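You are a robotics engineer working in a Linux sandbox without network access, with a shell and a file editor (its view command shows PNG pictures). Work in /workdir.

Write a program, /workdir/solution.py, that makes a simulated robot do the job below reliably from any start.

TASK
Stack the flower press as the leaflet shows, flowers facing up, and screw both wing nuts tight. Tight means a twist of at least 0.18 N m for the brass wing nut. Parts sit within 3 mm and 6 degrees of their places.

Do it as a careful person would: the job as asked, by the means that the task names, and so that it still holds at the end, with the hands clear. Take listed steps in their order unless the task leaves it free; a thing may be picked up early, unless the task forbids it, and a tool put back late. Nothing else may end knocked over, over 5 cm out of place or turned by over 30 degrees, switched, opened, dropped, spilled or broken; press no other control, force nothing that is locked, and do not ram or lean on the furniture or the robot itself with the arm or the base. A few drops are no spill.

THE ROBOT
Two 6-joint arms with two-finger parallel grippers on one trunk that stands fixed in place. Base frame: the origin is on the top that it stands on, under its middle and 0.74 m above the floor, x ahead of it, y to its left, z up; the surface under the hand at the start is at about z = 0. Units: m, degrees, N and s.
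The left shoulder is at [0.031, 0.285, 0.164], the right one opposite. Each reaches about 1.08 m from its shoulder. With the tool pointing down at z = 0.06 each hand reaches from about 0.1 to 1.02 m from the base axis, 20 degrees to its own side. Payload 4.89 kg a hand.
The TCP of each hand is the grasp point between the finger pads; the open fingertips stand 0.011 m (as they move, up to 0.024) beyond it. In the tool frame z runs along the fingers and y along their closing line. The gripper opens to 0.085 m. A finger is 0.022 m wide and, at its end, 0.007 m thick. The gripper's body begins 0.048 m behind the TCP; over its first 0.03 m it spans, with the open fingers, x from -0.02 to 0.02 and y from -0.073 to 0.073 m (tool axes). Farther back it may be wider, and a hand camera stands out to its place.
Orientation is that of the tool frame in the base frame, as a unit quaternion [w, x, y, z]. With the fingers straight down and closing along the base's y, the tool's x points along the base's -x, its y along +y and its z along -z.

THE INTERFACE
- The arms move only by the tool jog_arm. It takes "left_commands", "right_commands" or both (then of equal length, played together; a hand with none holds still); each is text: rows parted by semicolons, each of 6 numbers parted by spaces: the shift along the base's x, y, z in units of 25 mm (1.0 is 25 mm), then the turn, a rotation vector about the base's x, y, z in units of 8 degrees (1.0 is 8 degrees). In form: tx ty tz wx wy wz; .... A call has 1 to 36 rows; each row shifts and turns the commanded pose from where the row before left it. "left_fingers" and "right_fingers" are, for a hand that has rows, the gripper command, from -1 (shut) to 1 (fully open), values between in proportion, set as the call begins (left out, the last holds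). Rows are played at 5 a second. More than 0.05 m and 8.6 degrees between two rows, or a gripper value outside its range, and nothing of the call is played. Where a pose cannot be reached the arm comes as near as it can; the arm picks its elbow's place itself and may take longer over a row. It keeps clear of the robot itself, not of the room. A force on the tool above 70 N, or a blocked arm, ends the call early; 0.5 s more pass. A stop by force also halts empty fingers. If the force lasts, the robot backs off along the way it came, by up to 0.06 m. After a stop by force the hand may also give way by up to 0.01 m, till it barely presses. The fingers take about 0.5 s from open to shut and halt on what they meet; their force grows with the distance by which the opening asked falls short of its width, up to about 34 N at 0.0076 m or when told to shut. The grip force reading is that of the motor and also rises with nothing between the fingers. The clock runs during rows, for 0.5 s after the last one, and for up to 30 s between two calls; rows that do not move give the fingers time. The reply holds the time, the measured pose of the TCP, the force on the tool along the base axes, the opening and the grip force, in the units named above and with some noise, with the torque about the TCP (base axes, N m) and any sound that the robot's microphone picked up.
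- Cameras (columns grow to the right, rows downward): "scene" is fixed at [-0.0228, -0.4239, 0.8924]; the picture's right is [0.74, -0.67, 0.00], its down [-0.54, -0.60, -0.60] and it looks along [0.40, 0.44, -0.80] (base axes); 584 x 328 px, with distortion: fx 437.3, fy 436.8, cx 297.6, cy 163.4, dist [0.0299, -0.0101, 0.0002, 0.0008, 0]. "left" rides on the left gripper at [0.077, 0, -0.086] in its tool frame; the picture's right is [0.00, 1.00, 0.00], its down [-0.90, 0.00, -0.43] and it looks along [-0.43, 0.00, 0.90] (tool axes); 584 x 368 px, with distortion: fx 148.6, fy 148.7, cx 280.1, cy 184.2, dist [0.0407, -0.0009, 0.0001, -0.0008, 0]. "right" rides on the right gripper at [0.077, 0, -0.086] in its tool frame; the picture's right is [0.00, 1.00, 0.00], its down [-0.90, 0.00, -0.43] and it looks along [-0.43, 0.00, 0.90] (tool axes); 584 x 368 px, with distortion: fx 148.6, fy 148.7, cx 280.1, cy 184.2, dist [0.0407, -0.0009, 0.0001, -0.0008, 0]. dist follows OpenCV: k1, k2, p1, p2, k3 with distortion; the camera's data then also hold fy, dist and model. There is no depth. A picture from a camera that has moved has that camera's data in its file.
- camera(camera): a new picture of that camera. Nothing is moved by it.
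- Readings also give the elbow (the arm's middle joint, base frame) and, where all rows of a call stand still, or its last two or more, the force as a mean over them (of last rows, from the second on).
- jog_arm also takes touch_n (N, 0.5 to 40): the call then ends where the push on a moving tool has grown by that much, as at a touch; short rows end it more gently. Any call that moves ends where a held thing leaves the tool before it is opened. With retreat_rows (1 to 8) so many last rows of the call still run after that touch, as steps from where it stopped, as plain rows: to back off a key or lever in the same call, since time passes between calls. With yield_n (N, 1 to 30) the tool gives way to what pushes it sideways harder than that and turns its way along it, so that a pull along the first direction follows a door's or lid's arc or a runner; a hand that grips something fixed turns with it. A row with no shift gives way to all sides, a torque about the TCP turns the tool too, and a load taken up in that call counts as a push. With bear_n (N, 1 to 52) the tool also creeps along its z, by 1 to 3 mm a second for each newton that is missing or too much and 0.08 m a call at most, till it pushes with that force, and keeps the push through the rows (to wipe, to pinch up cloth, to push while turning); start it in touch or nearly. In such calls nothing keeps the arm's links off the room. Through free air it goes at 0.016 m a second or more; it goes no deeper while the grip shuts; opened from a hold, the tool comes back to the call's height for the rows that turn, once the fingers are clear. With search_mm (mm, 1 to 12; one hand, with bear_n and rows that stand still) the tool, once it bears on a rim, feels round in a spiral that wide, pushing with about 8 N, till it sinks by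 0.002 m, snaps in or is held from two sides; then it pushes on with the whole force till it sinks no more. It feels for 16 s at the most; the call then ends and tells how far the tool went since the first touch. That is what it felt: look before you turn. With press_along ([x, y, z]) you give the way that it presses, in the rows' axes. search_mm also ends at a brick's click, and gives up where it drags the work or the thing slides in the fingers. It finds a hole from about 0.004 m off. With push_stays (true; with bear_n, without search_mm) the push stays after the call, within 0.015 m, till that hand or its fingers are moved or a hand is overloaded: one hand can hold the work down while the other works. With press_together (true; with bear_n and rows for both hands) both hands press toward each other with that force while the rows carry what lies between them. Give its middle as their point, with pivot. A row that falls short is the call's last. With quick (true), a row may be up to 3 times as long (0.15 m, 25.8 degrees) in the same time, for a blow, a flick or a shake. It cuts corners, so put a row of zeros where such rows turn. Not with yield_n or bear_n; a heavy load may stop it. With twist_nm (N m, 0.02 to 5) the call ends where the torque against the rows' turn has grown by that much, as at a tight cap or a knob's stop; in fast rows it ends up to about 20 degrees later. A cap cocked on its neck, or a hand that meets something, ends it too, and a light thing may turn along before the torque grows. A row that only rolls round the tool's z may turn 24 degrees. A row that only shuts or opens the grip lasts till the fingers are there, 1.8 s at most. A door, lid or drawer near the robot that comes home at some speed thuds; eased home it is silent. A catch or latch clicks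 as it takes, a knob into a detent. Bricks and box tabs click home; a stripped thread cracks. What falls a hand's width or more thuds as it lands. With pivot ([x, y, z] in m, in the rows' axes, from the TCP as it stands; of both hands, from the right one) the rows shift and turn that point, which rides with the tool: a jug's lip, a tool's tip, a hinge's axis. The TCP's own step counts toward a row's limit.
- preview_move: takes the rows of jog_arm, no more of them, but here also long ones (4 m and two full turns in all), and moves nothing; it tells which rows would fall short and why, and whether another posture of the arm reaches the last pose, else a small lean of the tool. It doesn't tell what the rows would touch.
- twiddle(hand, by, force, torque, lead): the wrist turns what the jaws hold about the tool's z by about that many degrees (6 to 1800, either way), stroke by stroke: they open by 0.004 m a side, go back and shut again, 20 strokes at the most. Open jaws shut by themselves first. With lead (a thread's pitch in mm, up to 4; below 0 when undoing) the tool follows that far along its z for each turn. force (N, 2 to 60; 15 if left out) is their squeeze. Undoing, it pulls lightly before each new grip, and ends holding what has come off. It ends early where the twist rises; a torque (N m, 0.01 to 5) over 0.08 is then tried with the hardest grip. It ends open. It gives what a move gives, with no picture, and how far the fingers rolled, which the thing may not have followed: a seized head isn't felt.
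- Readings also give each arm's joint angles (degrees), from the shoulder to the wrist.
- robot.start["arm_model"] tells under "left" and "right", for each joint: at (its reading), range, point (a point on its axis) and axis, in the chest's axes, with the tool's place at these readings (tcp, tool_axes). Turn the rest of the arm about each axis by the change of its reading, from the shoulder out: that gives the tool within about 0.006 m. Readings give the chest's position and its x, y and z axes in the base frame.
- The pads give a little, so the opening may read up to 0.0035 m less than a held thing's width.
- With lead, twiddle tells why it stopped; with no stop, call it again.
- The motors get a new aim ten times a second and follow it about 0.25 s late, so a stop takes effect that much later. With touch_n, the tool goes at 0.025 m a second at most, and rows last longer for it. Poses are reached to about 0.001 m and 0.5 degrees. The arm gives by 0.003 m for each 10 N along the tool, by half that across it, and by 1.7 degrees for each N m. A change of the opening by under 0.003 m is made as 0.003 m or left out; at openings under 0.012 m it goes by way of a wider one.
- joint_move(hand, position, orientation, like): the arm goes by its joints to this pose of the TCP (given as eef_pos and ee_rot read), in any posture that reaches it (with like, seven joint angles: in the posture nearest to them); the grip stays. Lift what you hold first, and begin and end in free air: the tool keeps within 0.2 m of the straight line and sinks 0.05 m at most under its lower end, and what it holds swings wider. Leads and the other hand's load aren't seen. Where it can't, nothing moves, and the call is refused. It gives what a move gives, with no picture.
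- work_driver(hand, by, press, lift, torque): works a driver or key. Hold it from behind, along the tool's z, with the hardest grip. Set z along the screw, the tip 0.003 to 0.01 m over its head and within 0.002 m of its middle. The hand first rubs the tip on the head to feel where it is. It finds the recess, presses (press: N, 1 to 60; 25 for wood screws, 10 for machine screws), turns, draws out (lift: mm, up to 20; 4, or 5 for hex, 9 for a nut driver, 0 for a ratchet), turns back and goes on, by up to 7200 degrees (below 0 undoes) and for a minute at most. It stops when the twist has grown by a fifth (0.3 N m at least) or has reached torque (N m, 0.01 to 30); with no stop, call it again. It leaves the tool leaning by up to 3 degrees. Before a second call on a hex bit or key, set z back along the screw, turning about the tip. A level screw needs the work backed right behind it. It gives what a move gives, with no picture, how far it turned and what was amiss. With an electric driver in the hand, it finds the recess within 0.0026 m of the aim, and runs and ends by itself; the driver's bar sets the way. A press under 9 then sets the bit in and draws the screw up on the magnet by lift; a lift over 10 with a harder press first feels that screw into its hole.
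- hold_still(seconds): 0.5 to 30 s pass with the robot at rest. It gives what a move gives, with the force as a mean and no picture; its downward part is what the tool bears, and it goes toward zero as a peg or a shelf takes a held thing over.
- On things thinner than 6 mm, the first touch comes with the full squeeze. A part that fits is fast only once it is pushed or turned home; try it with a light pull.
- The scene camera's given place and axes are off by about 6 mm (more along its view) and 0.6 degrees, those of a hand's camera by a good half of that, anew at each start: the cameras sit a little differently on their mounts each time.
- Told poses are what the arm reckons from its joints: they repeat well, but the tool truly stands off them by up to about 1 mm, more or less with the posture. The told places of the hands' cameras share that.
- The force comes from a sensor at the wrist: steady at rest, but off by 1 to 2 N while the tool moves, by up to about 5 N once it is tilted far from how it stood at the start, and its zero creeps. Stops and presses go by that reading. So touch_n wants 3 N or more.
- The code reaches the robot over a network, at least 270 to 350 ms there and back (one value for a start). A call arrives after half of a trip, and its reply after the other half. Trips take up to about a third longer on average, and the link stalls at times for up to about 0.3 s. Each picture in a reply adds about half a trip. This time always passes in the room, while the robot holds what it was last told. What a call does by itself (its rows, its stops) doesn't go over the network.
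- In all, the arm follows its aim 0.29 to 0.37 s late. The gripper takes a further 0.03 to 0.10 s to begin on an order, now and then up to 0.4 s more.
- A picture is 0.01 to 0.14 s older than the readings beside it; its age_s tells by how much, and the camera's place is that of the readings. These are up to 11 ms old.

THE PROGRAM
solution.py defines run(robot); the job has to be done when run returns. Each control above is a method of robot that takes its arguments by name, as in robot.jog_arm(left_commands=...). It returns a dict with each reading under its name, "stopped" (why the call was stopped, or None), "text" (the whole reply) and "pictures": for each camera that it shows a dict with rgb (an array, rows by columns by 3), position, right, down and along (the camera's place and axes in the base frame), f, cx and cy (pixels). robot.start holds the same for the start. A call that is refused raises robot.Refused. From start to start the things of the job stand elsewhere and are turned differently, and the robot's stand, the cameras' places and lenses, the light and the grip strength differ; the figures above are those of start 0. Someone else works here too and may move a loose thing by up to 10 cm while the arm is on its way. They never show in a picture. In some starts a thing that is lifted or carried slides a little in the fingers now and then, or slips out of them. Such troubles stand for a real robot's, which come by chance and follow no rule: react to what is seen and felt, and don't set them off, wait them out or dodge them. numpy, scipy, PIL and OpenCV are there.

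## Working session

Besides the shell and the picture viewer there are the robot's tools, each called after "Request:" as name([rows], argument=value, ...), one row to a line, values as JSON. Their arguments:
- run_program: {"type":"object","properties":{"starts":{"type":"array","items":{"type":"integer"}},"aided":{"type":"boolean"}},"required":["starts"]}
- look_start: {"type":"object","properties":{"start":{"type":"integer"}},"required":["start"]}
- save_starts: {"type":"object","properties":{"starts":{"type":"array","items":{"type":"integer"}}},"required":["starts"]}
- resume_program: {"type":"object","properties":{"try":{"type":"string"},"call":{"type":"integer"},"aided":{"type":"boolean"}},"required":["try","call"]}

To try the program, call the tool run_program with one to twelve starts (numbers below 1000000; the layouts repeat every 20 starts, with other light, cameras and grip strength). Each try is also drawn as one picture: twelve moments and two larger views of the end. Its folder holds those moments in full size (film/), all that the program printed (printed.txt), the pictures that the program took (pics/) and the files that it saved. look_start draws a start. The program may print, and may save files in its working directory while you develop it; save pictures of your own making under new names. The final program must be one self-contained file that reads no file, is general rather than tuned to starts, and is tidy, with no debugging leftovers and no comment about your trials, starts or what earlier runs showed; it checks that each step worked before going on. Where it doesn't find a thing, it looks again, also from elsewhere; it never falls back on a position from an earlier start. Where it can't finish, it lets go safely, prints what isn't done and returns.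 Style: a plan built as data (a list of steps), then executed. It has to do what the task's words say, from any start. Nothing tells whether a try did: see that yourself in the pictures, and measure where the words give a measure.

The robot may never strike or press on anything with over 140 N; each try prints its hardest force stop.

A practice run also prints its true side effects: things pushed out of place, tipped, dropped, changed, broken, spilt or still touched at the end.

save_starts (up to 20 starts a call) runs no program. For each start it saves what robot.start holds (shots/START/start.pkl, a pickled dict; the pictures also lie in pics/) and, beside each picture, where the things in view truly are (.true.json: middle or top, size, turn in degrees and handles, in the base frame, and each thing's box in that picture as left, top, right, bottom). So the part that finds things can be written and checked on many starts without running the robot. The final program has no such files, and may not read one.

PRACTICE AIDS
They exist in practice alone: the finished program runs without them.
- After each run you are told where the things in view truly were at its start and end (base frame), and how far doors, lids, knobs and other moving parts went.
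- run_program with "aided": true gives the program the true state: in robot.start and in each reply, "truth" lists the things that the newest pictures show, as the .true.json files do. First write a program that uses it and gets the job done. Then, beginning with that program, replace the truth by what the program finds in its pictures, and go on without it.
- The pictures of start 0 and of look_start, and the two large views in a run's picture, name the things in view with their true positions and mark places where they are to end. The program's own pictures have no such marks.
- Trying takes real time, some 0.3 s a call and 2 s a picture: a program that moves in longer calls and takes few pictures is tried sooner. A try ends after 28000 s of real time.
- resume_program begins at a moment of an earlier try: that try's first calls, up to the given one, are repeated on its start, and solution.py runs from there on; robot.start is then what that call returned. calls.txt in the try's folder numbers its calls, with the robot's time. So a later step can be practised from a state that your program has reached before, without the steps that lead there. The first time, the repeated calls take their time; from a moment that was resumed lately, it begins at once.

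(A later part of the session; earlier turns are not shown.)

```bash
cd /workdir && ls -la dev runs && wc -l dev/p*.py && cat dev/build.sh dev/resume.sh
```

```text
dev:
total 196
drwxr-xr-x 2 agent agent  4096 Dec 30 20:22 .
drwxr-xr-x 9 agent agent  4096 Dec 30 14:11 ..
-rwxr-xr-x 1 agent agent   176 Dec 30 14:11 build.sh
-rw-r--r-- 1 agent agent  4229 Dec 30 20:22 debug.py
-rw-r--r-- 1 agent agent   825 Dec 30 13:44 e1.py
-rw-r--r-- 1 agent agent  2149 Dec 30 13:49 e2.py
-rw-r--r-- 1 agent agent  1462 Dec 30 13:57 e3.py
-rw-r--r-- 1 agent agent     1 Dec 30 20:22 full.py
-rw-r--r-- 1 agent agent  2414 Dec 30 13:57 lib0.py
-rw-r--r-- 1 agent agent   803 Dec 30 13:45 mont.py
-rw-r--r-- 1 agent agent   637 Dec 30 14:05 mounts.pkl
-rw-r--r-- 1 agent agent  2121 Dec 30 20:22 off.py
-rw-r--r-- 1 agent agent  3447 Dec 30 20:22 p1_geom.py
-rw-r--r-- 1 agent agent 15556 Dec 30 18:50 p2_vision.py
-rw-r--r-- 1 agent agent  6192 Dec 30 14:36 p2b_nut.py
-rw-r--r-- 1 agent agent  6239 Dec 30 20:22 p3_hand.py
-rw-r--r-- 1 agent agent  6394 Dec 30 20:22 p3b_bench.py
-rw-r--r-- 1 agent agent 25929 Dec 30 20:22 p4_task.py
-rw-r--r-- 1 agent agent  1592 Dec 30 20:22 p5_run.py
-rwxr-xr-x 1 agent agent   502 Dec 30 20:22 resume.sh
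-rw-r--r-- 1 agent agent  2474 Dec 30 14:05 t_cal.py
-rw-r--r-- 1 agent agent  2794 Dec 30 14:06 t_col.py
-rw-r--r-- 1 agent agent  1139 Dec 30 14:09 t_find.py
-rw-r--r-- 1 agent agent   806 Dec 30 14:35 t_nut.py
-rw-r--r-- 1 agent agent  1943 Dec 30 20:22 t_plan.py
-rw-r--r-- 1 agent agent  4508 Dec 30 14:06 t_shape.py
-rw-r--r-- 1 agent agent  4310 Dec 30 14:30 t_shape2.py
-rw-r--r-- 1 agent agent   804 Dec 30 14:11 x1.py
-rw-r--r-- 1 agent agent   924 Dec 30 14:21 x2.py
-rw-r--r-- 1 agent agent  2733 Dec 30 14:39 x3.py
-rw-r--r-- 1 agent agent  1623 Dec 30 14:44 x4.py
-rw-r--r-- 1 agent agent   958 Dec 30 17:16 x5.py
-rw-r--r-- 1 agent agent  1070 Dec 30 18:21 x6.py
-rw-r--r-- 1 agent agent   956 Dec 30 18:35 x7.py

runs:
total 56
drwxr-xr-x 14 agent agent 4096 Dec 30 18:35 .
drwxr-xr-x  9 agent agent 4096 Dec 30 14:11 ..
drwxr-xr-x  4 agent agent 4096 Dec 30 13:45 002_start0
drwxr-xr-x  4 agent agent 4096 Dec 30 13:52 003_start3
drwxr-xr-x  4 agent agent 4096 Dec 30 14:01 004_start1
drwxr-xr-x  4 agent agent 4096 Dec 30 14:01 004_start13
drwxr-xr-x  4 agent agent 4096 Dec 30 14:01 004_start8
drwxr-xr-x  4 agent agent 4096 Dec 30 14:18 005_start4
drwxr-xr-x  4 agent agent 4096 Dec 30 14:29 006_start4
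drwxr-xr-x  4 agent agent 4096 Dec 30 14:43 007_start4
drwxr-xr-x  4 agent agent 4096 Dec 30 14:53 008_start4
drwxr-xr-x  4 agent agent 4096 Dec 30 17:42 009_start4
drwxr-xr-x  4 agent agent 4096 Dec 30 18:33 010_start4
drwxr-xr-x  4 agent agent 4096 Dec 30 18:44 011_start4
  117 dev/p1_geom.py
  306 dev/p2_vision.py
  138 dev/p2b_nut.py
  137 dev/p3_hand.py
  141 dev/p3b_bench.py
  501 dev/p4_task.py
   51 dev/p5_run.py
 1391 total
#!/bin/bash
# build.sh X : dev build with debug + dev/X.py as the run()
cd /workdir; cat dev/p[0-9]*.py dev/debug.py dev/$1.py > solution.py; python3 -m py_compile solution.py
#!/bin/bash
# resume.sh RUN 'step name substring' [nth] : builds a solution that resumes at that step's start; prints the call number
cd /workdir; python3 - "$@" <<'P'
import sys,glob
rows=[l.rstrip('\n').split('\t') for l in open(glob.glob('runs/%s*/states.txt'%sys.argv[1])[0])]
r=[x for x in rows if sys.argv[2] in x[1]][int(sys.argv[3]) if len(sys.argv)>3 else 0]
open('dev/res.py','w').write('def run(robot): _resume(robot, %s, %r, %s, %s)\n'%tuple(r)); print('call',r[0],r[1])
P
dev/build.sh res
```

```bash
cd /workdir && cat dev/p1_geom.py dev/p2_vision.py
```

```text
"""Stack the flower press as its leaflet shows and screw both wing nuts tight."""
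import itertools
import math
from dataclasses import dataclass, field
from typing import Callable

import cv2
import numpy as np
from scipy.optimize import least_squares
from scipy.spatial.transform import Rotation

MM = 0.001
X, Y, Z = np.eye(3)

# The kit.
PLATE_LENGTH, PLATE_WIDTH = 180 * MM, 52 * MM
HOLE_OFFSET, HOLE_RADIUS = 72 * MM, 3.7 * MM
BOSS_RADIUS, BOSS_HEIGHT, WING_THICKNESS = 7.5 * MM, 8.7 * MM, 3.5 * MM
WING_OUTLINE = np.array([[5.5, 0.9], [14.85, 5], [17.3, 16.45], [15.55, 18.6], [11, 18.5],
                         [5.5, 9.3]]) * MM
THREAD_PITCH = 1 * MM
BOARD_SIZE, BOARD_TOP, BASE_SETBACK = (300 * MM, 680 * MM), 11 * MM, 55 * MM
RISER_SIZE, RISER_TOP, RISER_OFFSET = (12 * MM, 42 * MM), 21 * MM, 45 * MM
BOLT_TOP = 79 * MM
LEAFLET_SLOPE = math.tan(math.radians(25))
WORK_AREA = (0.10, -0.45), (0.62, 0.52)

# The hand, in its tool frame.
DOWN = np.diag([-1.0, 1.0, -1.0])
FULL_OPENING = 85 * MM
FINGER_HALF_WIDTH = 11 * MM
CAMERA_PLACE = np.array([77, 0, -86]) * MM
CAMERA_AXES = np.array([[0, -0.9028, -0.43], [1, 0, 0], [0, -0.43, 0.9028]])


def turn(axis, degrees):
    """The rotation matrix for a turn about an axis."""
    return Rotation.from_rotvec(unit(axis) * math.radians(degrees)).as_matrix()


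def from_rotvec(vector):
    return Rotation.from_rotvec(vector).as_matrix()


def to_rotvec(matrix):
    """The rotation vector of a matrix, in degrees."""
    return Rotation.from_matrix(matrix).as_rotvec(degrees=True)


def unit(vector):
    vector = np.asarray(vector, float)
    return vector / np.maximum(np.linalg.norm(vector, axis=-1, keepdims=True), 1e-12)


def angle_between(one, other):
    return math.degrees(math.acos(np.clip(unit(one) @ unit(other), -1, 1)))


def heading(vector):
    return math.degrees(math.atan2(vector[1], vector[0]))


def wrap(degrees, period=360.0):
    return (degrees + period / 2) % period - period / 2


def tip_reach(opening):
    """How far the fingertips stand beyond the TCP; they swing forward as they shut."""
    swing = 37 * MM - (FULL_OPENING - opening) / 2
    return math.sqrt((57.5 * MM) ** 2 - swing ** 2) - 33 * MM


@dataclass
class Pose:
    """A place and an orientation, whose columns are the frame's axes."""
    p: np.ndarray
    R: np.ndarray = field(default_factory=lambda: np.eye(3))

    def __matmul__(self, other):
        return Pose(self.p + self.R @ other.p, self.R @ other.R)

    def inverse(self):
        return Pose(-self.R.T @ self.p, self.R.T)

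    def to_world(self, points):
        return np.asarray(points) @ self.R.T + self.p

    def to_local(self, points):
        return (np.asarray(points) - self.p) @ self.R

    def nudged(self, step):
        """Shifted by step[:3] and turned about its own origin by step[3:] (radians)."""
        return Pose(self.p + step[:3], from_rotvec(step[3:]) @ self.R)

    def shifted(self, shift):
        return Pose(self.p + shift, self.R)

    def advanced(self, distance):
        """Shifted along its own z."""
        return self.shifted(distance * self.R[:, 2])

    def at_height(self, z):
        return Pose(np.array([self.p[0], self.p[1], z]), self.R)

    @property
    def yaw(self):
        return heading(self.R[:, 0])

    @property
    def tilt(self):
        return angle_between(self.R[:, 2], Z)


def flat_pose(x, y, z, yaw=0.0):
    return Pose(np.array([x, y, z], float), turn(Z, yaw))


class View:
    """A picture of a hand's camera, tied to the tool pose at which it was taken."""

    def __init__(self, picture, tcp, opening, mount):
        self.rgb = picture["rgb"].astype(np.float32)
        self.size = np.array(self.rgb.shape[1::-1])
        self.focal = np.array([picture["f"], picture.get("fy", picture["f"])])
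        self.centre = np.array([picture["cx"], picture["cy"]])
        self.dist = np.array(picture.get("dist", np.zeros(5)), float)
        axes = np.column_stack([picture["right"], picture["down"], picture["along"]])
        self.tool = Pose(np.array(tcp), Rotation.from_matrix(axes @ CAMERA_AXES.T).as_matrix())
        self.opening = opening
        self.mount = mount

    def camera(self, mount=None):
        mount = self.mount if mount is None else mount
        return self.tool @ Pose(CAMERA_PLACE, CAMERA_AXES).nudged(mount)

    def project(self, points, mount=None):
        local = self.camera(mount).to_local(points)
        depth = np.maximum(local[..., 2], 1e-3)
        x, y = np.clip(local[..., 0] / depth, -3, 3), np.clip(local[..., 1] / depth, -3, 3)
        k1, k2, p1, p2, k3 = self.dist
        r2 = x * x + y * y
        radial = 1 + r2 * (k1 + r2 * (k2 + r2 * k3))
        u = x * radial + 2 * p1 * x * y + p2 * (r2 + 2 * x * x)
        v = y * radial + 2 * p2 * x * y + p1 * (r2 + 2 * y * y)
        return np.stack([u, v], -1) * self.focal + self.centre

    def sample(self, pixels, image=None):
        """Interpolated values at an array of rows by columns by 2 pixel places."""
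        image = self.rgb if image is None else image
        return cv2.remap(image, pixels.astype(np.float32), None, cv2.INTER_CUBIC,
                         borderMode=cv2.BORDER_REPLICATE)

    def balanced(self):
        """The picture without its colour cast: most of what it shows is grey or white."""
        colours = self.rgb[: self.size[1] * 2 // 3 : 2, ::2].reshape(-1, 3)
        colours = tint(colours[(colours.min(axis=1) > 45) & (colours.max(axis=1) < 250)])[:, :2]
        cast = np.zeros(2)
        for spread in (0.25, 0.15, 0.08, 0.08):
            near = np.linalg.norm(colours - cast, axis=1) < spread
            cast = np.median(colours[near], axis=0) if near.any() else cast
        return self.rgb * np.exp([-cast[0], 0, cast[1]]).astype(np.float32)

    def sees(self, points, border=4):
        """Which points lie inside the picture and are not hidden by the hand itself."""
        pixels = self.project(points)
        seen = np.all((pixels > border) & (pixels < self.size - 1 - border), axis=-1)
        seen &= self.camera().to_local(points)[..., 2] > 0.01
        eye = CAMERA_PLACE + self.mount[:3]
        rays = self.tool.to_local(points) - eye
        tip, inner = tip_reach(self.opening) + 3 * MM, self.opening / 2 - 3 * MM
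        for x, front in ((20 * MM, -15 * MM), (12 * MM, tip), (0, tip), (-12 * MM, tip)):
            share = (x - eye[0]) / np.minimum(rays[..., 0], -1e-9)
            side = np.abs(eye[1] + share * rays[..., 1])
            ahead = eye[2] + share * rays[..., 2]
            outer = inner + 18 * MM + np.clip(tip - 20 * MM - ahead, 0, 40 * MM)
            fingers = (ahead < front) & (side > inner) & (side < outer)
            body = (ahead < -32 * MM) & (side < outer)
            seen &= ~((share < 1) & (fingers | body))
        return seen


def plate_outline():
    """Points on the edges of a plate's upper face, with the directions that lead off it."""
    points, outward = [], []
    for sign in (-1, 1):
        for x in np.linspace(-0.47, 0.47, 28) * PLATE_LENGTH:
            points.append([x, sign * PLATE_WIDTH / 2, 0])
            outward.append(sign * Y)
        for y in np.linspace(-0.42, 0.42, 12) * PLATE_WIDTH:
            points.append([sign * PLATE_LENGTH / 2, y, 0])
            outward.append(sign * X)
        for angle in range(0, 360, 30):
            radial = turn(Z, angle) @ X
            points.append(sign * HOLE_OFFSET * X + HOLE_RADIUS * radial)
            outward.append(-radial)
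    return np.array(points), np.array(outward)


OUTLINE, OUTWARD = plate_outline()
ON_HOLE = np.abs(OUTLINE[:, 1]) < HOLE_RADIUS * 1.01
ON_HOLE &= np.abs(OUTLINE[:, 0]) < HOLE_OFFSET + HOLE_RADIUS * 1.01
EDGE_BIAS = 0.2  # pixels by which blur may make a bright face look larger or smaller


@dataclass
class Edges:
    """Where a view shows points of a plate's outline, measured across the edge."""
    view: View
    index: np.ndarray
    pixels: np.ndarray
    normals: np.ndarray
    expected: int

    def misfit(self, pose, mount=None):
        drawn = self.view.project(pose.to_world(OUTLINE[self.index]), mount)
        return np.sum((drawn - self.pixels) * self.normals, axis=1)


def find_edges(view, pose, thickness, reach, use=True):
    """Looks up to reach metres either way for the first colour step off the plate's face."""
    points, outward = pose.to_world(OUTLINE), OUTWARD @ pose.R.T
    pixels = view.project(points)
    along = unit(view.project(points + MM * np.cross(pose.R[:, 2], outward)) - pixels)
    across = view.project(points + MM * outward) - pixels
    normals = unit(across - along * np.sum(across * along, axis=1, keepdims=True))
    scale = np.sum(across * normals, axis=1) / MM
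    flank = np.sum((view.project(points - thickness * pose.R[:, 2]) - pixels) * normals, axis=1)
    usable = use & view.sees(points) & view.sees(points + 2 * MM * outward) & (scale > 200)
    if reach < 2 * MM:
        usable &= np.where(ON_HOLE, scale * HOLE_RADIUS > 2.2, (flank < 0.3) | (flank > 3.5))
    else:
        usable &= ~ON_HOLE
    steps = np.arange(-16, 16.01, 0.25)
    line = pixels[:, None] + steps[:, None] * normals[:, None]
    spread = np.where(ON_HOLE, 0.3, 1.0)[:, None, None] * along[:, None]
    profile = sum(view.sample(line + k * spread) for k in (-1, 0, 1)) / 3
    profile = cv2.GaussianBlur(profile, (15, 1), 2.0)
    slope = np.linalg.norm(np.gradient(profile, steps, axis=1), axis=2)
    window = np.abs(steps) <= np.clip(reach * scale, 1.5, 14)[:, None]
    peak = np.zeros_like(window)
    peak[:, 1:-1] = (slope[:, 1:-1] >= slope[:, :-2]) & (slope[:, 1:-1] > slope[:, 2:])
    strongest = np.max(slope * window, axis=1, keepdims=True)
    peak &= window & (slope > np.maximum(6.0, 0.45 * strongest))
    index = np.flatnonzero(usable & peak.any(axis=1))
    at = np.argmax(peak[index], axis=1)
    before, top, after = (slope[index, at + k] for k in (-1, 0, 1))
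    offset = steps[at] + 0.125 * (before - after) / (before - 2 * top + after)
    found = pixels[index] + offset[:, None] * normals[index]
    return Edges(view, index, found, normals[index], int(usable.sum()))


def fit_plate(views, pose, thickness, slack, reaches=(12 * MM, 4 * MM, 1.5 * MM, MM), use=True):
    """Fits a plate's upper face to the views. Slack is the expected error of each of the
    pose's six numbers. Returns the pose and the share of its outline that the views confirm."""
    state, slack = np.zeros(7), np.array([*slack, EDGE_BIAS])
    for reach in reaches:
        edges = [find_edges(view, pose.nudged((state * slack)[:6]), thickness, reach, use)
                 for view in views]

        def misfit(share):
            step = share * slack
            moved = pose.nudged(step[:6])
            return np.concatenate([e.misfit(moved) + step[6] for e in edges] + [0.3 * share])

        blur = 1.0 if reach > 2 * MM else 0.3
        fit = least_squares(misfit, state, loss="cauchy", f_scale=blur)
        state = fit.x
    confirmed = np.sum(np.abs(fit.fun[:-7]) < 0.6)
    return pose.nudged((state * slack)[:6]), confirmed / max(sum(e.expected for e in edges), 30)


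def calibrate(views, plates, mount):
    """Finds how the camera really sits on the hand, from level plates (pose, thickness) seen in
    many views. Changes mount in place and returns the plates' poses and the median misfit."""
    poses = [pose for pose, _ in plates]
    units = np.array([MM, MM, MM, 0.01, 0.01, 0.01])
    for reach in (8 * MM, 4 * MM, 1.5 * MM, MM):
        edges = [(k, find_edges(view, pose, plates[k][1], reach))
                 for k, pose in enumerate(poses) for view in views]
        edges = [(k, e) for k, e in edges if len(e.index) > 8]

        def moved(state):
            return [pose.nudged(units * [x, y, 0, 0, 0, yaw])
                    for pose, (x, y, yaw) in zip(poses, state[7:].reshape(-1, 3))]

        def misfit(state):
            now, trial = moved(state), mount + state[:6] * units
            return np.concatenate([e.misfit(now[k], trial) + state[6] for k, e in edges]
                                  + [0.01 * state])

        fit = least_squares(misfit, np.zeros(7 + 3 * len(poses)), loss="cauchy",
                            f_scale=1.0 if reach > 2 * MM else 0.3)
        mount += fit.x[:6] * units
        poses = moved(fit.x)
    return poses, float(np.median(np.abs(fit.fun)))


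def tint(rgb):
    """A colour's log ratios red over green and green over blue, and its log brightness."""
    logs = np.log(np.maximum(rgb, 0) + 3)
    return np.stack([logs[..., 0] - logs[..., 1], logs[..., 1] - logs[..., 2], logs.mean(-1)], -1)


class Map:
    """The work area as seen from above, pieced together from views. It shows the level z, or,
    given a bench, the surface that far above the bench."""

    CELL = 2 * MM

    def __init__(self, views, z, bench=None):
        xs, ys = (np.arange(a, b, self.CELL) for a, b in zip(*WORK_AREA))
        self.points = np.stack([*np.meshgrid(xs, ys, indexing="ij"),
                                np.full((len(xs), len(ys)), z)], -1)
        if bench:
            self.points[..., 2] += bench.height(self.points)
        self.rgb = np.zeros(self.points.shape, np.float32)
        steepest = np.zeros(self.points.shape[:2])
        for view in views:
            rays = unit(view.camera().p - self.points)
            steep = rays[..., 2] * view.sees(self.points)
            for distance in np.arange(10, 110, 14) * MM if bench else ():
                steep *= bench.clearance(self.points + distance * rays) > 0
            better = steep > steepest
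            self.rgb[better] = view.sample(view.project(self.points), view.balanced())[better]
            steepest = np.maximum(steep, steepest)
        self.seen = steepest > 0.4
        self.tint = tint(self.rgb)

    def brass_spots(self):
        """The middles of brass blobs of about a wing nut's size."""
        brass = cv2.blur(brassiness(self.rgb) * self.seen, (3, 3))
        _, labels, stats, _ = cv2.connectedComponentsWithStats(np.uint8(brass > 0.06))
        areas = stats[:, 4] * (self.CELL / MM) ** 2
        return [np.median(self.points[labels == label], axis=0)
                for label, area in enumerate(areas) if 100 < area < 1800]

    def likeness(self, colour):
        """How much each cell looks like a plate of this tint; a neutral one has to be bright."""
        distance = np.linalg.norm(self.tint[..., :2] - colour, axis=-1)
        if np.linalg.norm(colour) < 0.1:
            return 2 * self.tint[..., 2] - 10 * np.maximum(distance - 0.06, 0)
        return np.exp(-0.5 * (distance / (0.05 + 0.12 * np.linalg.norm(colour))) ** 2)

    def plates(self, colour, count):
        """The poses of the best plate-shaped patches of a tint, best first."""
        likeness = self.likeness(colour).astype(np.float32)
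        likeness[~self.seen] = np.median(likeness[self.seen])
        rows, columns = likeness.shape
        side = int(math.hypot(rows, columns))
        length, width = (int(size / self.CELL) for size in (PLATE_LENGTH, PLATE_WIDTH))
        best, yaws = np.zeros_like(likeness), np.zeros_like(likeness)
        for yaw in range(0, 180, 5):
            warp = cv2.getRotationMatrix2D((columns / 2, rows / 2), 90 - yaw, 1)
            warp[:, 2] += (side - columns) / 2, (side - rows) / 2
            turned = cv2.warpAffine(likeness, warp, (side, side), borderMode=cv2.BORDER_REPLICATE)
            inside = cv2.blur(turned, (length - 5, width - 5))
            flanks, ends = cv2.blur(turned, (length - 5, 3)), cv2.blur(turned, (3, width - 5))
            around = [np.roll(flanks, k * (width // 2 + 4), 0) for k in (-1, 1)]
            around += [np.roll(ends, k * (length // 2 + 7), 1) for k in (-1, 1)]
            score = inside - (np.max(around, 0) + np.mean(around, 0)) / 2
            score = cv2.warpAffine(score, warp, (columns, rows), flags=cv2.WARP_INVERSE_MAP)
            yaws[score > best] = yaw
            best = np.maximum(best, score)
        best *= self.seen
        found = []
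        while len(found) < count and best.max() > 0.2:
            cell = np.unravel_index(np.argmax(best), best.shape)
            found.append(flat_pose(*self.points[cell], yaws[cell]))
            away = np.abs(found[-1].to_local(self.points))
            best[(away[..., 0] < 0.8 * PLATE_LENGTH) & (away[..., 1] < 0.8 * PLATE_WIDTH)] = 0
        return found


def face_of(views, pose):
    """The tint of a plate's face, and whether its middle strip carries a print."""
    spots = [[[x, y, 0] for x in np.linspace(-40, 40, 41)] for y in (-21, -9, -5, 0, 5, 9, 21)]
    points = pose.to_world(np.array(spots) * MM)
    view = max(views, key=lambda v: v.sees(points).mean() / np.linalg.norm(v.camera().p - pose.p))
    tints, seen = tint(view.sample(view.project(points), view.balanced())), view.sees(points)
    if seen[1:-1].sum() < 50:
        return np.full(2, np.inf), False
    strip = tints[1:-1][seen[1:-1]]
    off = np.abs(strip - np.median(strip, axis=0)) / [0.1, 0.15, 0.25]
    return np.median(tints[seen], axis=0)[:2], np.mean(off.max(axis=1) > 1) > 0.1


def bolt_tip(view, guess):
    """The middle of a steel bolt's tip that is seen from straight above, against the wood."""
    steps = np.linspace(-7, 7, 57) * MM
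    offsets = np.stack([*np.meshgrid(steps, steps), np.zeros((57, 57))], -1)
    radius = np.linalg.norm(offsets, axis=-1)
    for _ in range(4):
        rgb = view.sample(view.project(guess + offsets), view.balanced())
        warmth = rgb[..., 0] - rgb[..., 2]
        wood = np.median(warmth[(radius > 6 * MM) & (radius < 7 * MM)])
        steel = np.clip((0.8 - warmth / max(wood, 10)) / 0.6, 0, 1) * (radius < 6 * MM)
        if not 12 < steel.sum() * (steps[1] - steps[0]) ** 2 / MM ** 2 < 60:
            return None
        guess = guess + np.tensordot(steel, offsets, 2) / steel.sum()
    return guess




def find_leaflet(views, edge):
    """The foot line of the leaflet behind the board's edge: where the views agree on its print."""
    across, up = np.meshgrid(np.linspace(-0.12, 0.12, 80), np.linspace(0.02, 0.16, 50))
    face = np.stack([up * LEAFLET_SLOPE, across, up], -1)
    greys = [view.rgb.mean(axis=-1) for view in views]
    seen = [view.sees(edge.to_world(face + 25 * MM * X)) for view in views]

    def agreement(foot):
        prints = [view.sample(view.project(foot.to_world(face)), grey)
                  for view, grey in zip(views, greys)]
        prints = [image - cv2.GaussianBlur(image, (0, 0), 4) for image in prints]
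        pairs = [(prints[i][seen[i] & seen[k]], prints[k][seen[i] & seen[k]])
                 for i, k in itertools.combinations(range(len(views)), 2)]
        return unit(np.concatenate([a for a, _ in pairs])) @ unit(np.concatenate([b for _, b in pairs]))

    foot = max((edge @ flat_pose(gap * MM, 0, 0, yaw) for gap in range(0, 80, 2)
                for yaw in range(-5, 6)), key=agreement)
    log("leaflet", edge.to_local(foot.p), foot.yaw, agreement(foot))
    return foot if agreement(foot) > 0.4 else edge
```

```bash
cd /workdir && cat dev/p2b_nut.py dev/p3_hand.py dev/p3b_bench.py
```

```text
def nut_bodies():
    """The wing nut as three convex bodies: x runs along its wings, z up from its seat."""
    boss = [[*(BOSS_RADIUS * turn(Z, angle)[:2, 0]), z]
            for angle in range(0, 360, 20) for z in (0, BOSS_HEIGHT)]
    wings = [[[side * x, y * WING_THICKNESS / 2, z] for x, z in WING_OUTLINE for y in (-1, 1)]
             for side in (-1, 1)]
    return [np.array(body) for body in (boss, *wings)]


NUT_BODIES = nut_bodies()
NUT_POINTS = np.vstack(NUT_BODIES)
NUT_MIDDLE = 8.5 * MM * Z


def brassiness(rgb):
    """About 0.2 on brass and 0 on wood and on anything grey."""
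    red, green, blue = np.moveaxis(rgb, -1, 0)
    return (2 * green - red - blue) / (rgb.mean(axis=-1) + 15)


class Patch:
    """What a view shows of the surroundings of a point, in cells of a millimetre."""

    HALF = 32

    def __init__(self, view, centre):
        self.eye = view.camera().p
        self.depth = np.linalg.norm(centre - self.eye)
        along = unit(centre - self.eye)
        right = unit(np.cross(view.camera().R[:, 1], along))
        self.axes = np.column_stack([right, np.cross(along, right), along])
        steps = np.arange(-self.HALF, self.HALF + 1.0)
        self.cells = np.stack(np.meshgrid(steps, steps), -1)
        self.points = centre + MM * self.cells @ self.axes[:, :2].T
        self.seen = view.sees(self.points)
        brass = brassiness(view.sample(view.project(self.points), view.balanced())) * self.seen
        full = max(np.sort(brass, axis=None)[-150], 0.12)
        self.brass = np.clip((brass / full - 0.25) / 0.6, 0, 1)

    def project(self, points):
        local = (points - self.eye) @ self.axes
        return local[..., :2] / local[..., 2:] * self.depth / MM

    def blob_ray(self):
        """The direction to the middle of the nearest sizeable brass blob, or None."""
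        mask = cv2.morphologyEx(np.uint8(self.brass > 0.5), cv2.MORPH_CLOSE, np.ones((3, 3)))
        _, _, stats, middles = cv2.connectedComponentsWithStats(mask)
        blobs = [middle - self.HALF for middle, area in zip(middles[1:], stats[1:, 4]) if area > 90]
        if not blobs:
            return None
        nearest = min(blobs, key=np.linalg.norm)
        return unit(self.axes @ [*(nearest * MM), self.depth])

    def hulls(self, pose):
        return [cv2.convexHull(np.float32(self.project(pose.to_world(body))))[:, 0]
                for body in NUT_BODIES]

    def overlap(self, pose):
        """How much the nut's silhouette and the brass near it have in common, from 0 to 1."""
        drawn = np.zeros(self.brass.shape, np.uint8)
        for hull in self.hulls(pose):
            cv2.fillConvexPoly(drawn, np.int32(np.round(hull + self.HALF)), 1)
        drawn *= self.seen
        near = cv2.dilate(drawn, np.ones((11, 11)))
        common = np.sum(drawn * self.brass)
        return common / max(drawn.sum() + np.sum(near * self.brass) - common, 100)

    def misfit(self, pose, swell, blur):
        """The blurred silhouette, swollen by so many cells, less the brass that is seen."""
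        distance = np.full(self.brass.shape, np.inf)
        for hull in self.hulls(pose):
            hull = hull.astype(float)
            sides = unit(np.roll(hull, -1, axis=0) - hull)
            normals = np.column_stack([sides[:, 1], -sides[:, 0]])
            outside = self.cells @ normals.T - np.sum(normals * hull, axis=1)
            distance = np.minimum(distance, outside.max(axis=-1))
        return (0.5 - 0.5 * np.tanh((distance - swell) / blur) - self.brass)[self.seen]


def fit_nut(patches, pose, slack):
    """Fits the nut's silhouette to the patches. Slack is the expected error of each of the
    pose's six numbers. Returns the pose and its mean overlap with the brass that is seen."""
    slack = np.array([*slack, 0.3])
    middle = Pose(pose.to_world(NUT_MIDDLE), pose.R)

    def moved(state):
        return middle.nudged((state * slack)[:6]) @ Pose(-NUT_MIDDLE)

    def misfit(state, blur):
        parts = [patch.misfit(moved(state - 1), (state[6] - 1) * slack[6], blur) for patch in patches]
        return np.concatenate(parts + [0.5 * (state - 1)])

    state = np.ones(7)
    for blur in (2.5, 1.2):
        state = least_squares(misfit, state, args=(blur,), loss="soft_l1", f_scale=0.4,
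                              diff_step=0.01, max_nfev=8).x
    pose = moved(state - 1)
    return pose, np.mean([patch.overlap(pose) for patch in patches])


def nut_orientations():
    """Orientations that cover every way a wing nut can lie, about 20 degrees apart."""
    for tilt in np.linspace(0, 180, 9):
        count = max(1, round(18 * math.sin(math.radians(tilt))))
        for yaw in np.arange(count) * 360 / count:
            for spin in range(0, 180, 18):
                yield turn(Z, yaw) @ turn(X, tilt) @ turn(Z, spin)


NUT_ORIENTATIONS = list(nut_orientations())


def find_nut(views, guess):
    """The pose and the overlap of a nut near a point, from views in different directions."""
    for _ in range(2):
        patches = [Patch(view, guess) for view in views]
        rays = [(patch.eye, patch.blob_ray()) for patch in patches]
        rays = [(eye, np.eye(3) - np.outer(ray, ray)) for eye, ray in rays if ray is not None]
        if len(rays) < 2:
            return None, 0.0
        guess = np.linalg.solve(sum(across for _, across in rays) + 0.001 * np.eye(3),
                                sum(across @ eye for eye, across in rays) + 0.001 * guess)
    patches = [Patch(view, guess) for view in views]
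    trials = [Pose(guess, orientation) @ Pose(-NUT_MIDDLE) for orientation in NUT_ORIENTATIONS]
    trials.sort(key=lambda pose: -sum(patch.overlap(pose) for patch in patches))
    starts = []
    for pose in trials[:40]:
        if len(starts) < 3 and all(nut_angle(pose, other) > 40 for other in starts):
            starts.append(pose)
    slack = (4 * MM, 4 * MM, 4 * MM, 0.3, 0.3, 0.3)
    return max((fit_nut(patches, pose, slack) for pose in starts), key=lambda fit: fit[1])


def nut_angle(one, other):
    """The angle between two orientations of the nut, whose wings are alike."""
    return min(np.linalg.norm(to_rotvec(one.R.T @ other.R @ turn(Z, spin))) for spin in (0, 180))
class Trouble(Exception):
    """A step did not go as planned."""


def downward(x, y, z, yaw=0.0):
    """A tool pose with the fingers straight down; the camera looks in the direction of yaw."""
    return Pose(np.array([x, y, z], float), turn(Z, yaw) @ DOWN)


def lean_and_yaw(orientation):
    """Splits a tool orientation into a lean (rotation vector, radians) and a yaw before it."""
    back = -orientation[:, 2]
    lean = unit(np.cross(Z, back)) * math.acos(np.clip(back[2], -1, 1))
    return lean, heading(-from_rotvec(-lean) @ orientation[:, 0])


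class Hand:
    """One arm with its gripper and its camera."""

    SHIFT_UNIT, TURN_UNIT, MOST_ROWS = 25 * MM, 8.0, 36
    WRIST_RANGE = 168.0

    def __init__(self, robot, side):
        self.robot, self.side = robot, side
        self.mount = np.zeros(6)
        self.foot = np.array(robot.start["arm_model"][side]["point"][0][:2])
        self.read(robot.start)

    def read(self, reply):
        w, x, y, z = reply[f"{self.side}_ee_rot"]
        self.pose = Pose(np.array(reply[f"{self.side}_eef_pos"]),
                         Rotation.from_quat([x, y, z, w]).as_matrix())
        self.force = np.array(reply[f"{self.side}_force"])
        self.torque = np.array(reply[f"{self.side}_torque"])
        self.opening = reply[f"{self.side}_grip_width"]
        self.wrist = reply[f"{self.side}_joint angles"][-1]
        self.stopped = reply["stopped"]

    def rows(self, steps):
        scale = [self.SHIFT_UNIT] * 3 + [self.TURN_UNIT] * 3
        return ";".join(" ".join(f"{v:.4f}" for v in step / scale) for step in np.array(steps))

    def jog(self, steps, opening=None, **options):
        """Plays steps (shift in m, turn in degrees). Returns whether all of them were played."""
        if opening is not None:
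            options[f"{self.side}_fingers"] = float(np.clip(2 * opening / FULL_OPENING - 1, -1, 1))
        for first in range(0, len(steps), self.MOST_ROWS):
            options[f"{self.side}_commands"] = self.rows(steps[first:first + self.MOST_ROWS])
            self.read(self.robot.jog_arm(**options))
            if self.stopped:
                return False
        return True

    def free_yaw(self, point):
        """The yaw at which the wrist stands in the middle of its range, at a point."""
        reach = point[:2] - self.foot
        offset = math.degrees(math.asin(min(0.127 / np.linalg.norm(reach), 1)))
        return heading(reach) + (offset if self.side == "left" else -offset)

    def can_roll_to(self, pose):
        return abs(wrap(lean_and_yaw(pose.R)[1] - self.free_yaw(pose.p))) < self.WRIST_RANGE

    def route(self, targets, stride):
        """Steps along straight lines through the targets, never rolling the wrist past its end."""
        steps, here = [], self.pose
        for target in targets:
            ends = []
            for pose in (here, target):
                lean, yaw = lean_and_yaw(pose.R)
                middle = self.free_yaw(pose.p)
                ends.append(np.array([*pose.p, *lean, middle + wrap(yaw - middle)]))
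            change = ends[1] - ends[0]
            if target is not targets[-1] and np.abs(change).max() < 1e-6:
                continue
            swing = math.degrees(np.linalg.norm(change[3:6])) + abs(change[6])
            count = max(1, math.ceil(np.linalg.norm(change[:3]) / stride), math.ceil(swing / 8.4))
            for k in range(1, count + 1):
                state = ends[0] + change * k / count
                pose = Pose(state[:3], from_rotvec(state[3:6]) @ turn(Z, state[6]) @ DOWN)
                steps.append([*(pose.p - here.p), *to_rotvec(pose.R @ here.R.T)])
                here = pose
            if count > 1 and target is not targets[-1]:
                steps.append(np.zeros(6))
        return steps

    def move(self, *targets, stride=35 * MM, **options):
        """Goes through the targets; raises if the hand is stopped or falls short."""
        if not self.jog(self.route(targets, stride), **options):
            raise Trouble(f"the hand was stopped: {self.stopped}")
        if np.linalg.norm(self.pose.p - targets[-1].p) > 8 * MM:
            raise Trouble("the hand cannot reach its aim")

    def settle(self, target, within=0.25 * MM):
        """Takes out what is left of the way to a pose in free air."""
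        for _ in range(4):
            shift, twist = target.p - self.pose.p, to_rotvec(target.R @ self.pose.R.T)
            if np.linalg.norm(shift) < within and np.linalg.norm(twist) < 0.25:
                return
            self.jog(self.route([target], 10 * MM) + [np.zeros(6)])

    def shift(self, way, stride=20 * MM, **options):
        """Shifts the commanded pose. Returns whether the whole way was gone."""
        count = max(1, math.ceil(np.linalg.norm(way) / stride))
        return self.jog([[*(np.array(way) / count), 0, 0, 0]] * count, **options)

    def feel(self, way, force=4):
        """Creeps along a way until it touches something. Returns whether it did."""
        return not self.shift(way, stride=3 * MM, touch_n=force)

    def roll(self, degrees, sink=0.0, stride=8.0, **options):
        """Turns about the vertical while sinking. Returns whether the whole turn was made."""
        count = max(1, math.ceil(abs(degrees) / stride))
        return self.jog([np.array([0, 0, -sink, 0, 0, degrees]) / count] * count, **options)

    @property
    def yaw(self):
        """The yaw of a downward hand, counted on from the middle of the wrist's range."""
        middle = self.free_yaw(self.pose.p)
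        return middle + wrap(lean_and_yaw(self.pose.R)[1] - middle)

    def grip(self, opening):
        self.jog([np.zeros(6)], opening)

    def rest(self):
        """Stands still for a moment, which gives steady force readings."""
        self.jog([np.zeros(6)] * 2)

    def look(self):
        picture = self.robot.camera(camera=self.side)["pictures"][self.side]
        return View(picture, self.pose.p, self.opening, self.mount)

    def over(self, point, height, yaw):
        """The downward pose that puts the camera straight above a point."""
        pose = downward(point[0], point[1], height, yaw)
        return pose.shifted(-(pose.R @ (CAMERA_PLACE + self.mount[:3])) * [1, 1, 0])




def hand_points(opening):
    """Points on the outside of the hand, in its tool frame."""
    tip, inner = tip_reach(opening) / MM, opening / 2 / MM
    slices = [(tip - back, (-half, half), (inner, inner + thick), spacing)
              for back, half, thick, spacing in ((0, 11, 7, 6), (18, 11, 9, 12), (30, 14, 18, 15),
                                                 (45, 20, 28, 15))]
    slices += [(-48, (-20, 20), (0, 64 + inner / 4.7), 15), (-55, (-50, -28), (0, 25), 25),
               (-72, (60, 98), (0, 22), 20), (-150, (-45, 45), (0, 45), 45)]

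    def spread(low, high, spacing):
        return np.linspace(low, high, 1 + math.ceil((high - low) / spacing))

    return MM * np.array([[x, side * y, z] for z, xs, ys, spacing in slices for side in (-1, 1)
                          for x in spread(*xs, spacing) for y in spread(*ys, spacing)])


class Bench:
    """What stands on the table, as level blocks and the leaning leaflet behind them."""

    def __init__(self, base):
        ahead = wrap(base.yaw - 90, 180)
        self.board = flat_pose(*base.p[:2], BOARD_TOP, ahead) @ Pose(BASE_SETBACK * X)
        self.edge = self.board.at_height(0) @ Pose(BOARD_SIZE[0] / 2 * X)
        self.leaflet = self.edge
        self.blocks = {"board": (self.board, BOARD_SIZE)}

    def mark_nuts(self, spots):
        """Replaces the blocks that stand for loose nuts."""
        for k in range(4):
            self.blocks.pop(("nut", k), None)
        for k, spot in enumerate(spots[:4]):
            self.blocks["nut", k] = Pose(spot + 8 * MM * Z), (30 * MM, 30 * MM)

    def height(self, points, margin=0.0):
        """The height of what lies under the points, with every block grown by the margin."""
        top = np.maximum(self.leaflet.to_local(points)[..., 0] + 3 * margin, 0) / LEAFLET_SLOPE
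        for pose, size in self.blocks.values():
            local = np.abs(pose.to_local(points))
            inside = (local[..., 0] < size[0] / 2 + margin) & (local[..., 1] < size[1] / 2 + margin)
            top = np.maximum(top, inside * pose.p[2])
        return top

    def clearance(self, points, margin=0.0):
        return points[..., 2] - self.height(points, margin)

    def back_off(self, pose, opening, most):
        """How far the hand has to stay behind a pose to be clear, or None if most won't do."""
        points = pose.to_world(hand_points(opening))
        backs = np.arange(0, most + 1e-6, 0.25 * MM)
        trials = points - np.append(backs, 15 * MM)[:, None, None] * pose.R[:, 2]
        clear = self.clearance(trials, 1.5 * MM).min(axis=1) > 0
        return backs[np.argmax(clear)] if clear[-1] and clear[:-1].any() else None

    def off_leaflet(self, pose):
        """The nearest pose at which the hand may turn freely."""
        beyond = self.leaflet.to_local(pose.p)[0] + 40 * MM
        return pose.shifted(-max(beyond, 0) * self.leaflet.R[:, 0])

    def settled(self, nut):
        """A measured nut's pose, corrected for the way it has to rest on what is under it."""
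        for rest, near in ((0, 10), (90, 14)):
            if abs(nut.tilt - rest) < near:
                middle = Pose(nut.to_world(NUT_MIDDLE),
                              turn(np.cross(Z, nut.R[:, 2]), rest - nut.tilt) @ nut.R)
                nut = middle @ Pose(-NUT_MIDDLE)
        gap = self.clearance(nut.to_world(NUT_POINTS), -1.5 * MM).min()
        return nut.shifted(-gap * Z) if abs(gap) < 3.5 * MM else nut


@dataclass
class Grasp:
    """A pose at which to shut the jaws on a thing of some width."""
    pose: Pose
    width: float
    grounded: bool = False  # the fingertips reach down to what the thing lies on

    @property
    def opening(self):
        return self.width + 10 * MM


@dataclass
class NutGrip:
    """A way to hold the nut, in millimetres in its frame. The pads have to reach past one point
    of each group of contacts, by the least cover and if they can by the full one."""
    axis: np.ndarray
    width: float
    centre: float
    contacts: list
    least: float
    full: float
    cost: float


def wing_corners(x, z):
    return [[[side * x, y * WING_THICKNESS / 2 / MM, z] for y in (-1, 1)] for side in (-1, 1)]


BY_BOSS = NutGrip(Y, 15.0, 7.5, [[[0, 0, 7.5]]], least=3, full=5, cost=0)
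BY_WING_FACES = NutGrip(Y, 3.5, 14.5, [[[0, 0, 14.5]]], least=2, full=3.5, cost=3)
BY_WING_TIPS = NutGrip(X, 34.6, 13.5, wing_corners(17.3, 16.45), least=1.2, full=6, cost=2)
BY_ENDS = NutGrip(Z, 18.6, 9.3, wing_corners(11, 18.5), least=1.2, full=5, cost=2)
MOST_LEAN = 72.0


def can_stand_up(held):
    """Whether a nut that lies so in the tool frame can be set down on its seat."""
    axis = held.R[:, 2]
    lean = angle_between(axis, -Z)
    return lean < 35 or (lean < MOST_LEAN + 23 and abs(heading(axis)) < 25)


def nut_grasps(nut):
    """Grasps on a nut from above, best first, each with how far it may be held back."""
    options = []
    for grip, side, pitch, bank in itertools.product(
            (BY_BOSS, BY_WING_FACES, BY_WING_TIPS, BY_ENDS), (-1, 1), range(-24, 25, 8),
            range(-20, 21, 5)):
        line = side * nut.R @ grip.axis
        axes = turn(Z, heading(line) - 90) @ turn(X, bank) @ turn(Y, pitch) @ DOWN
        askew = angle_between(axes[:, 1], line)
        if askew > 21:
            continue
        pose = Pose(nut.to_world(grip.centre * MM * Z), axes)
        depth = pose.to_local(nut.to_world(np.array(grip.contacts) * MM))[..., 2].min(axis=1).max()
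        pose = pose.advanced(depth + grip.full * MM - tip_reach(grip.width * MM))
        cost = grip.cost + 0.1 * abs(pitch) + 0.05 * abs(bank) + 0.3 * max(askew - 9, 0)
        cost += 0.02 * askew + (0 if can_stand_up(pose.inverse() @ nut) and grip is not BY_ENDS else 4)
        options.append((cost, Grasp(pose, grip.width * MM), (grip.full - grip.least) * MM))
    return [option[1:] for option in sorted(options, key=lambda option: option[0])]


def plate_grasps(pose, thickness):
    """Grasps across a plate, best first, each with how far it may be held back."""
    depth = thickness - 1.5 * MM
    along = turn(Z, 0 if abs(wrap(pose.yaw - 60)) < 90 else 180)
    return [(Grasp(pose @ Pose(np.array([offset * MM, 0, tip_reach(PLATE_WIDTH) - depth]),
                               along @ turn(Z, flip) @ DOWN), PLATE_WIDTH), depth - 4 * MM)
            for offset in (0, 20, -20, 40, -40, 60, -60) for flip in (0, 180)]
```

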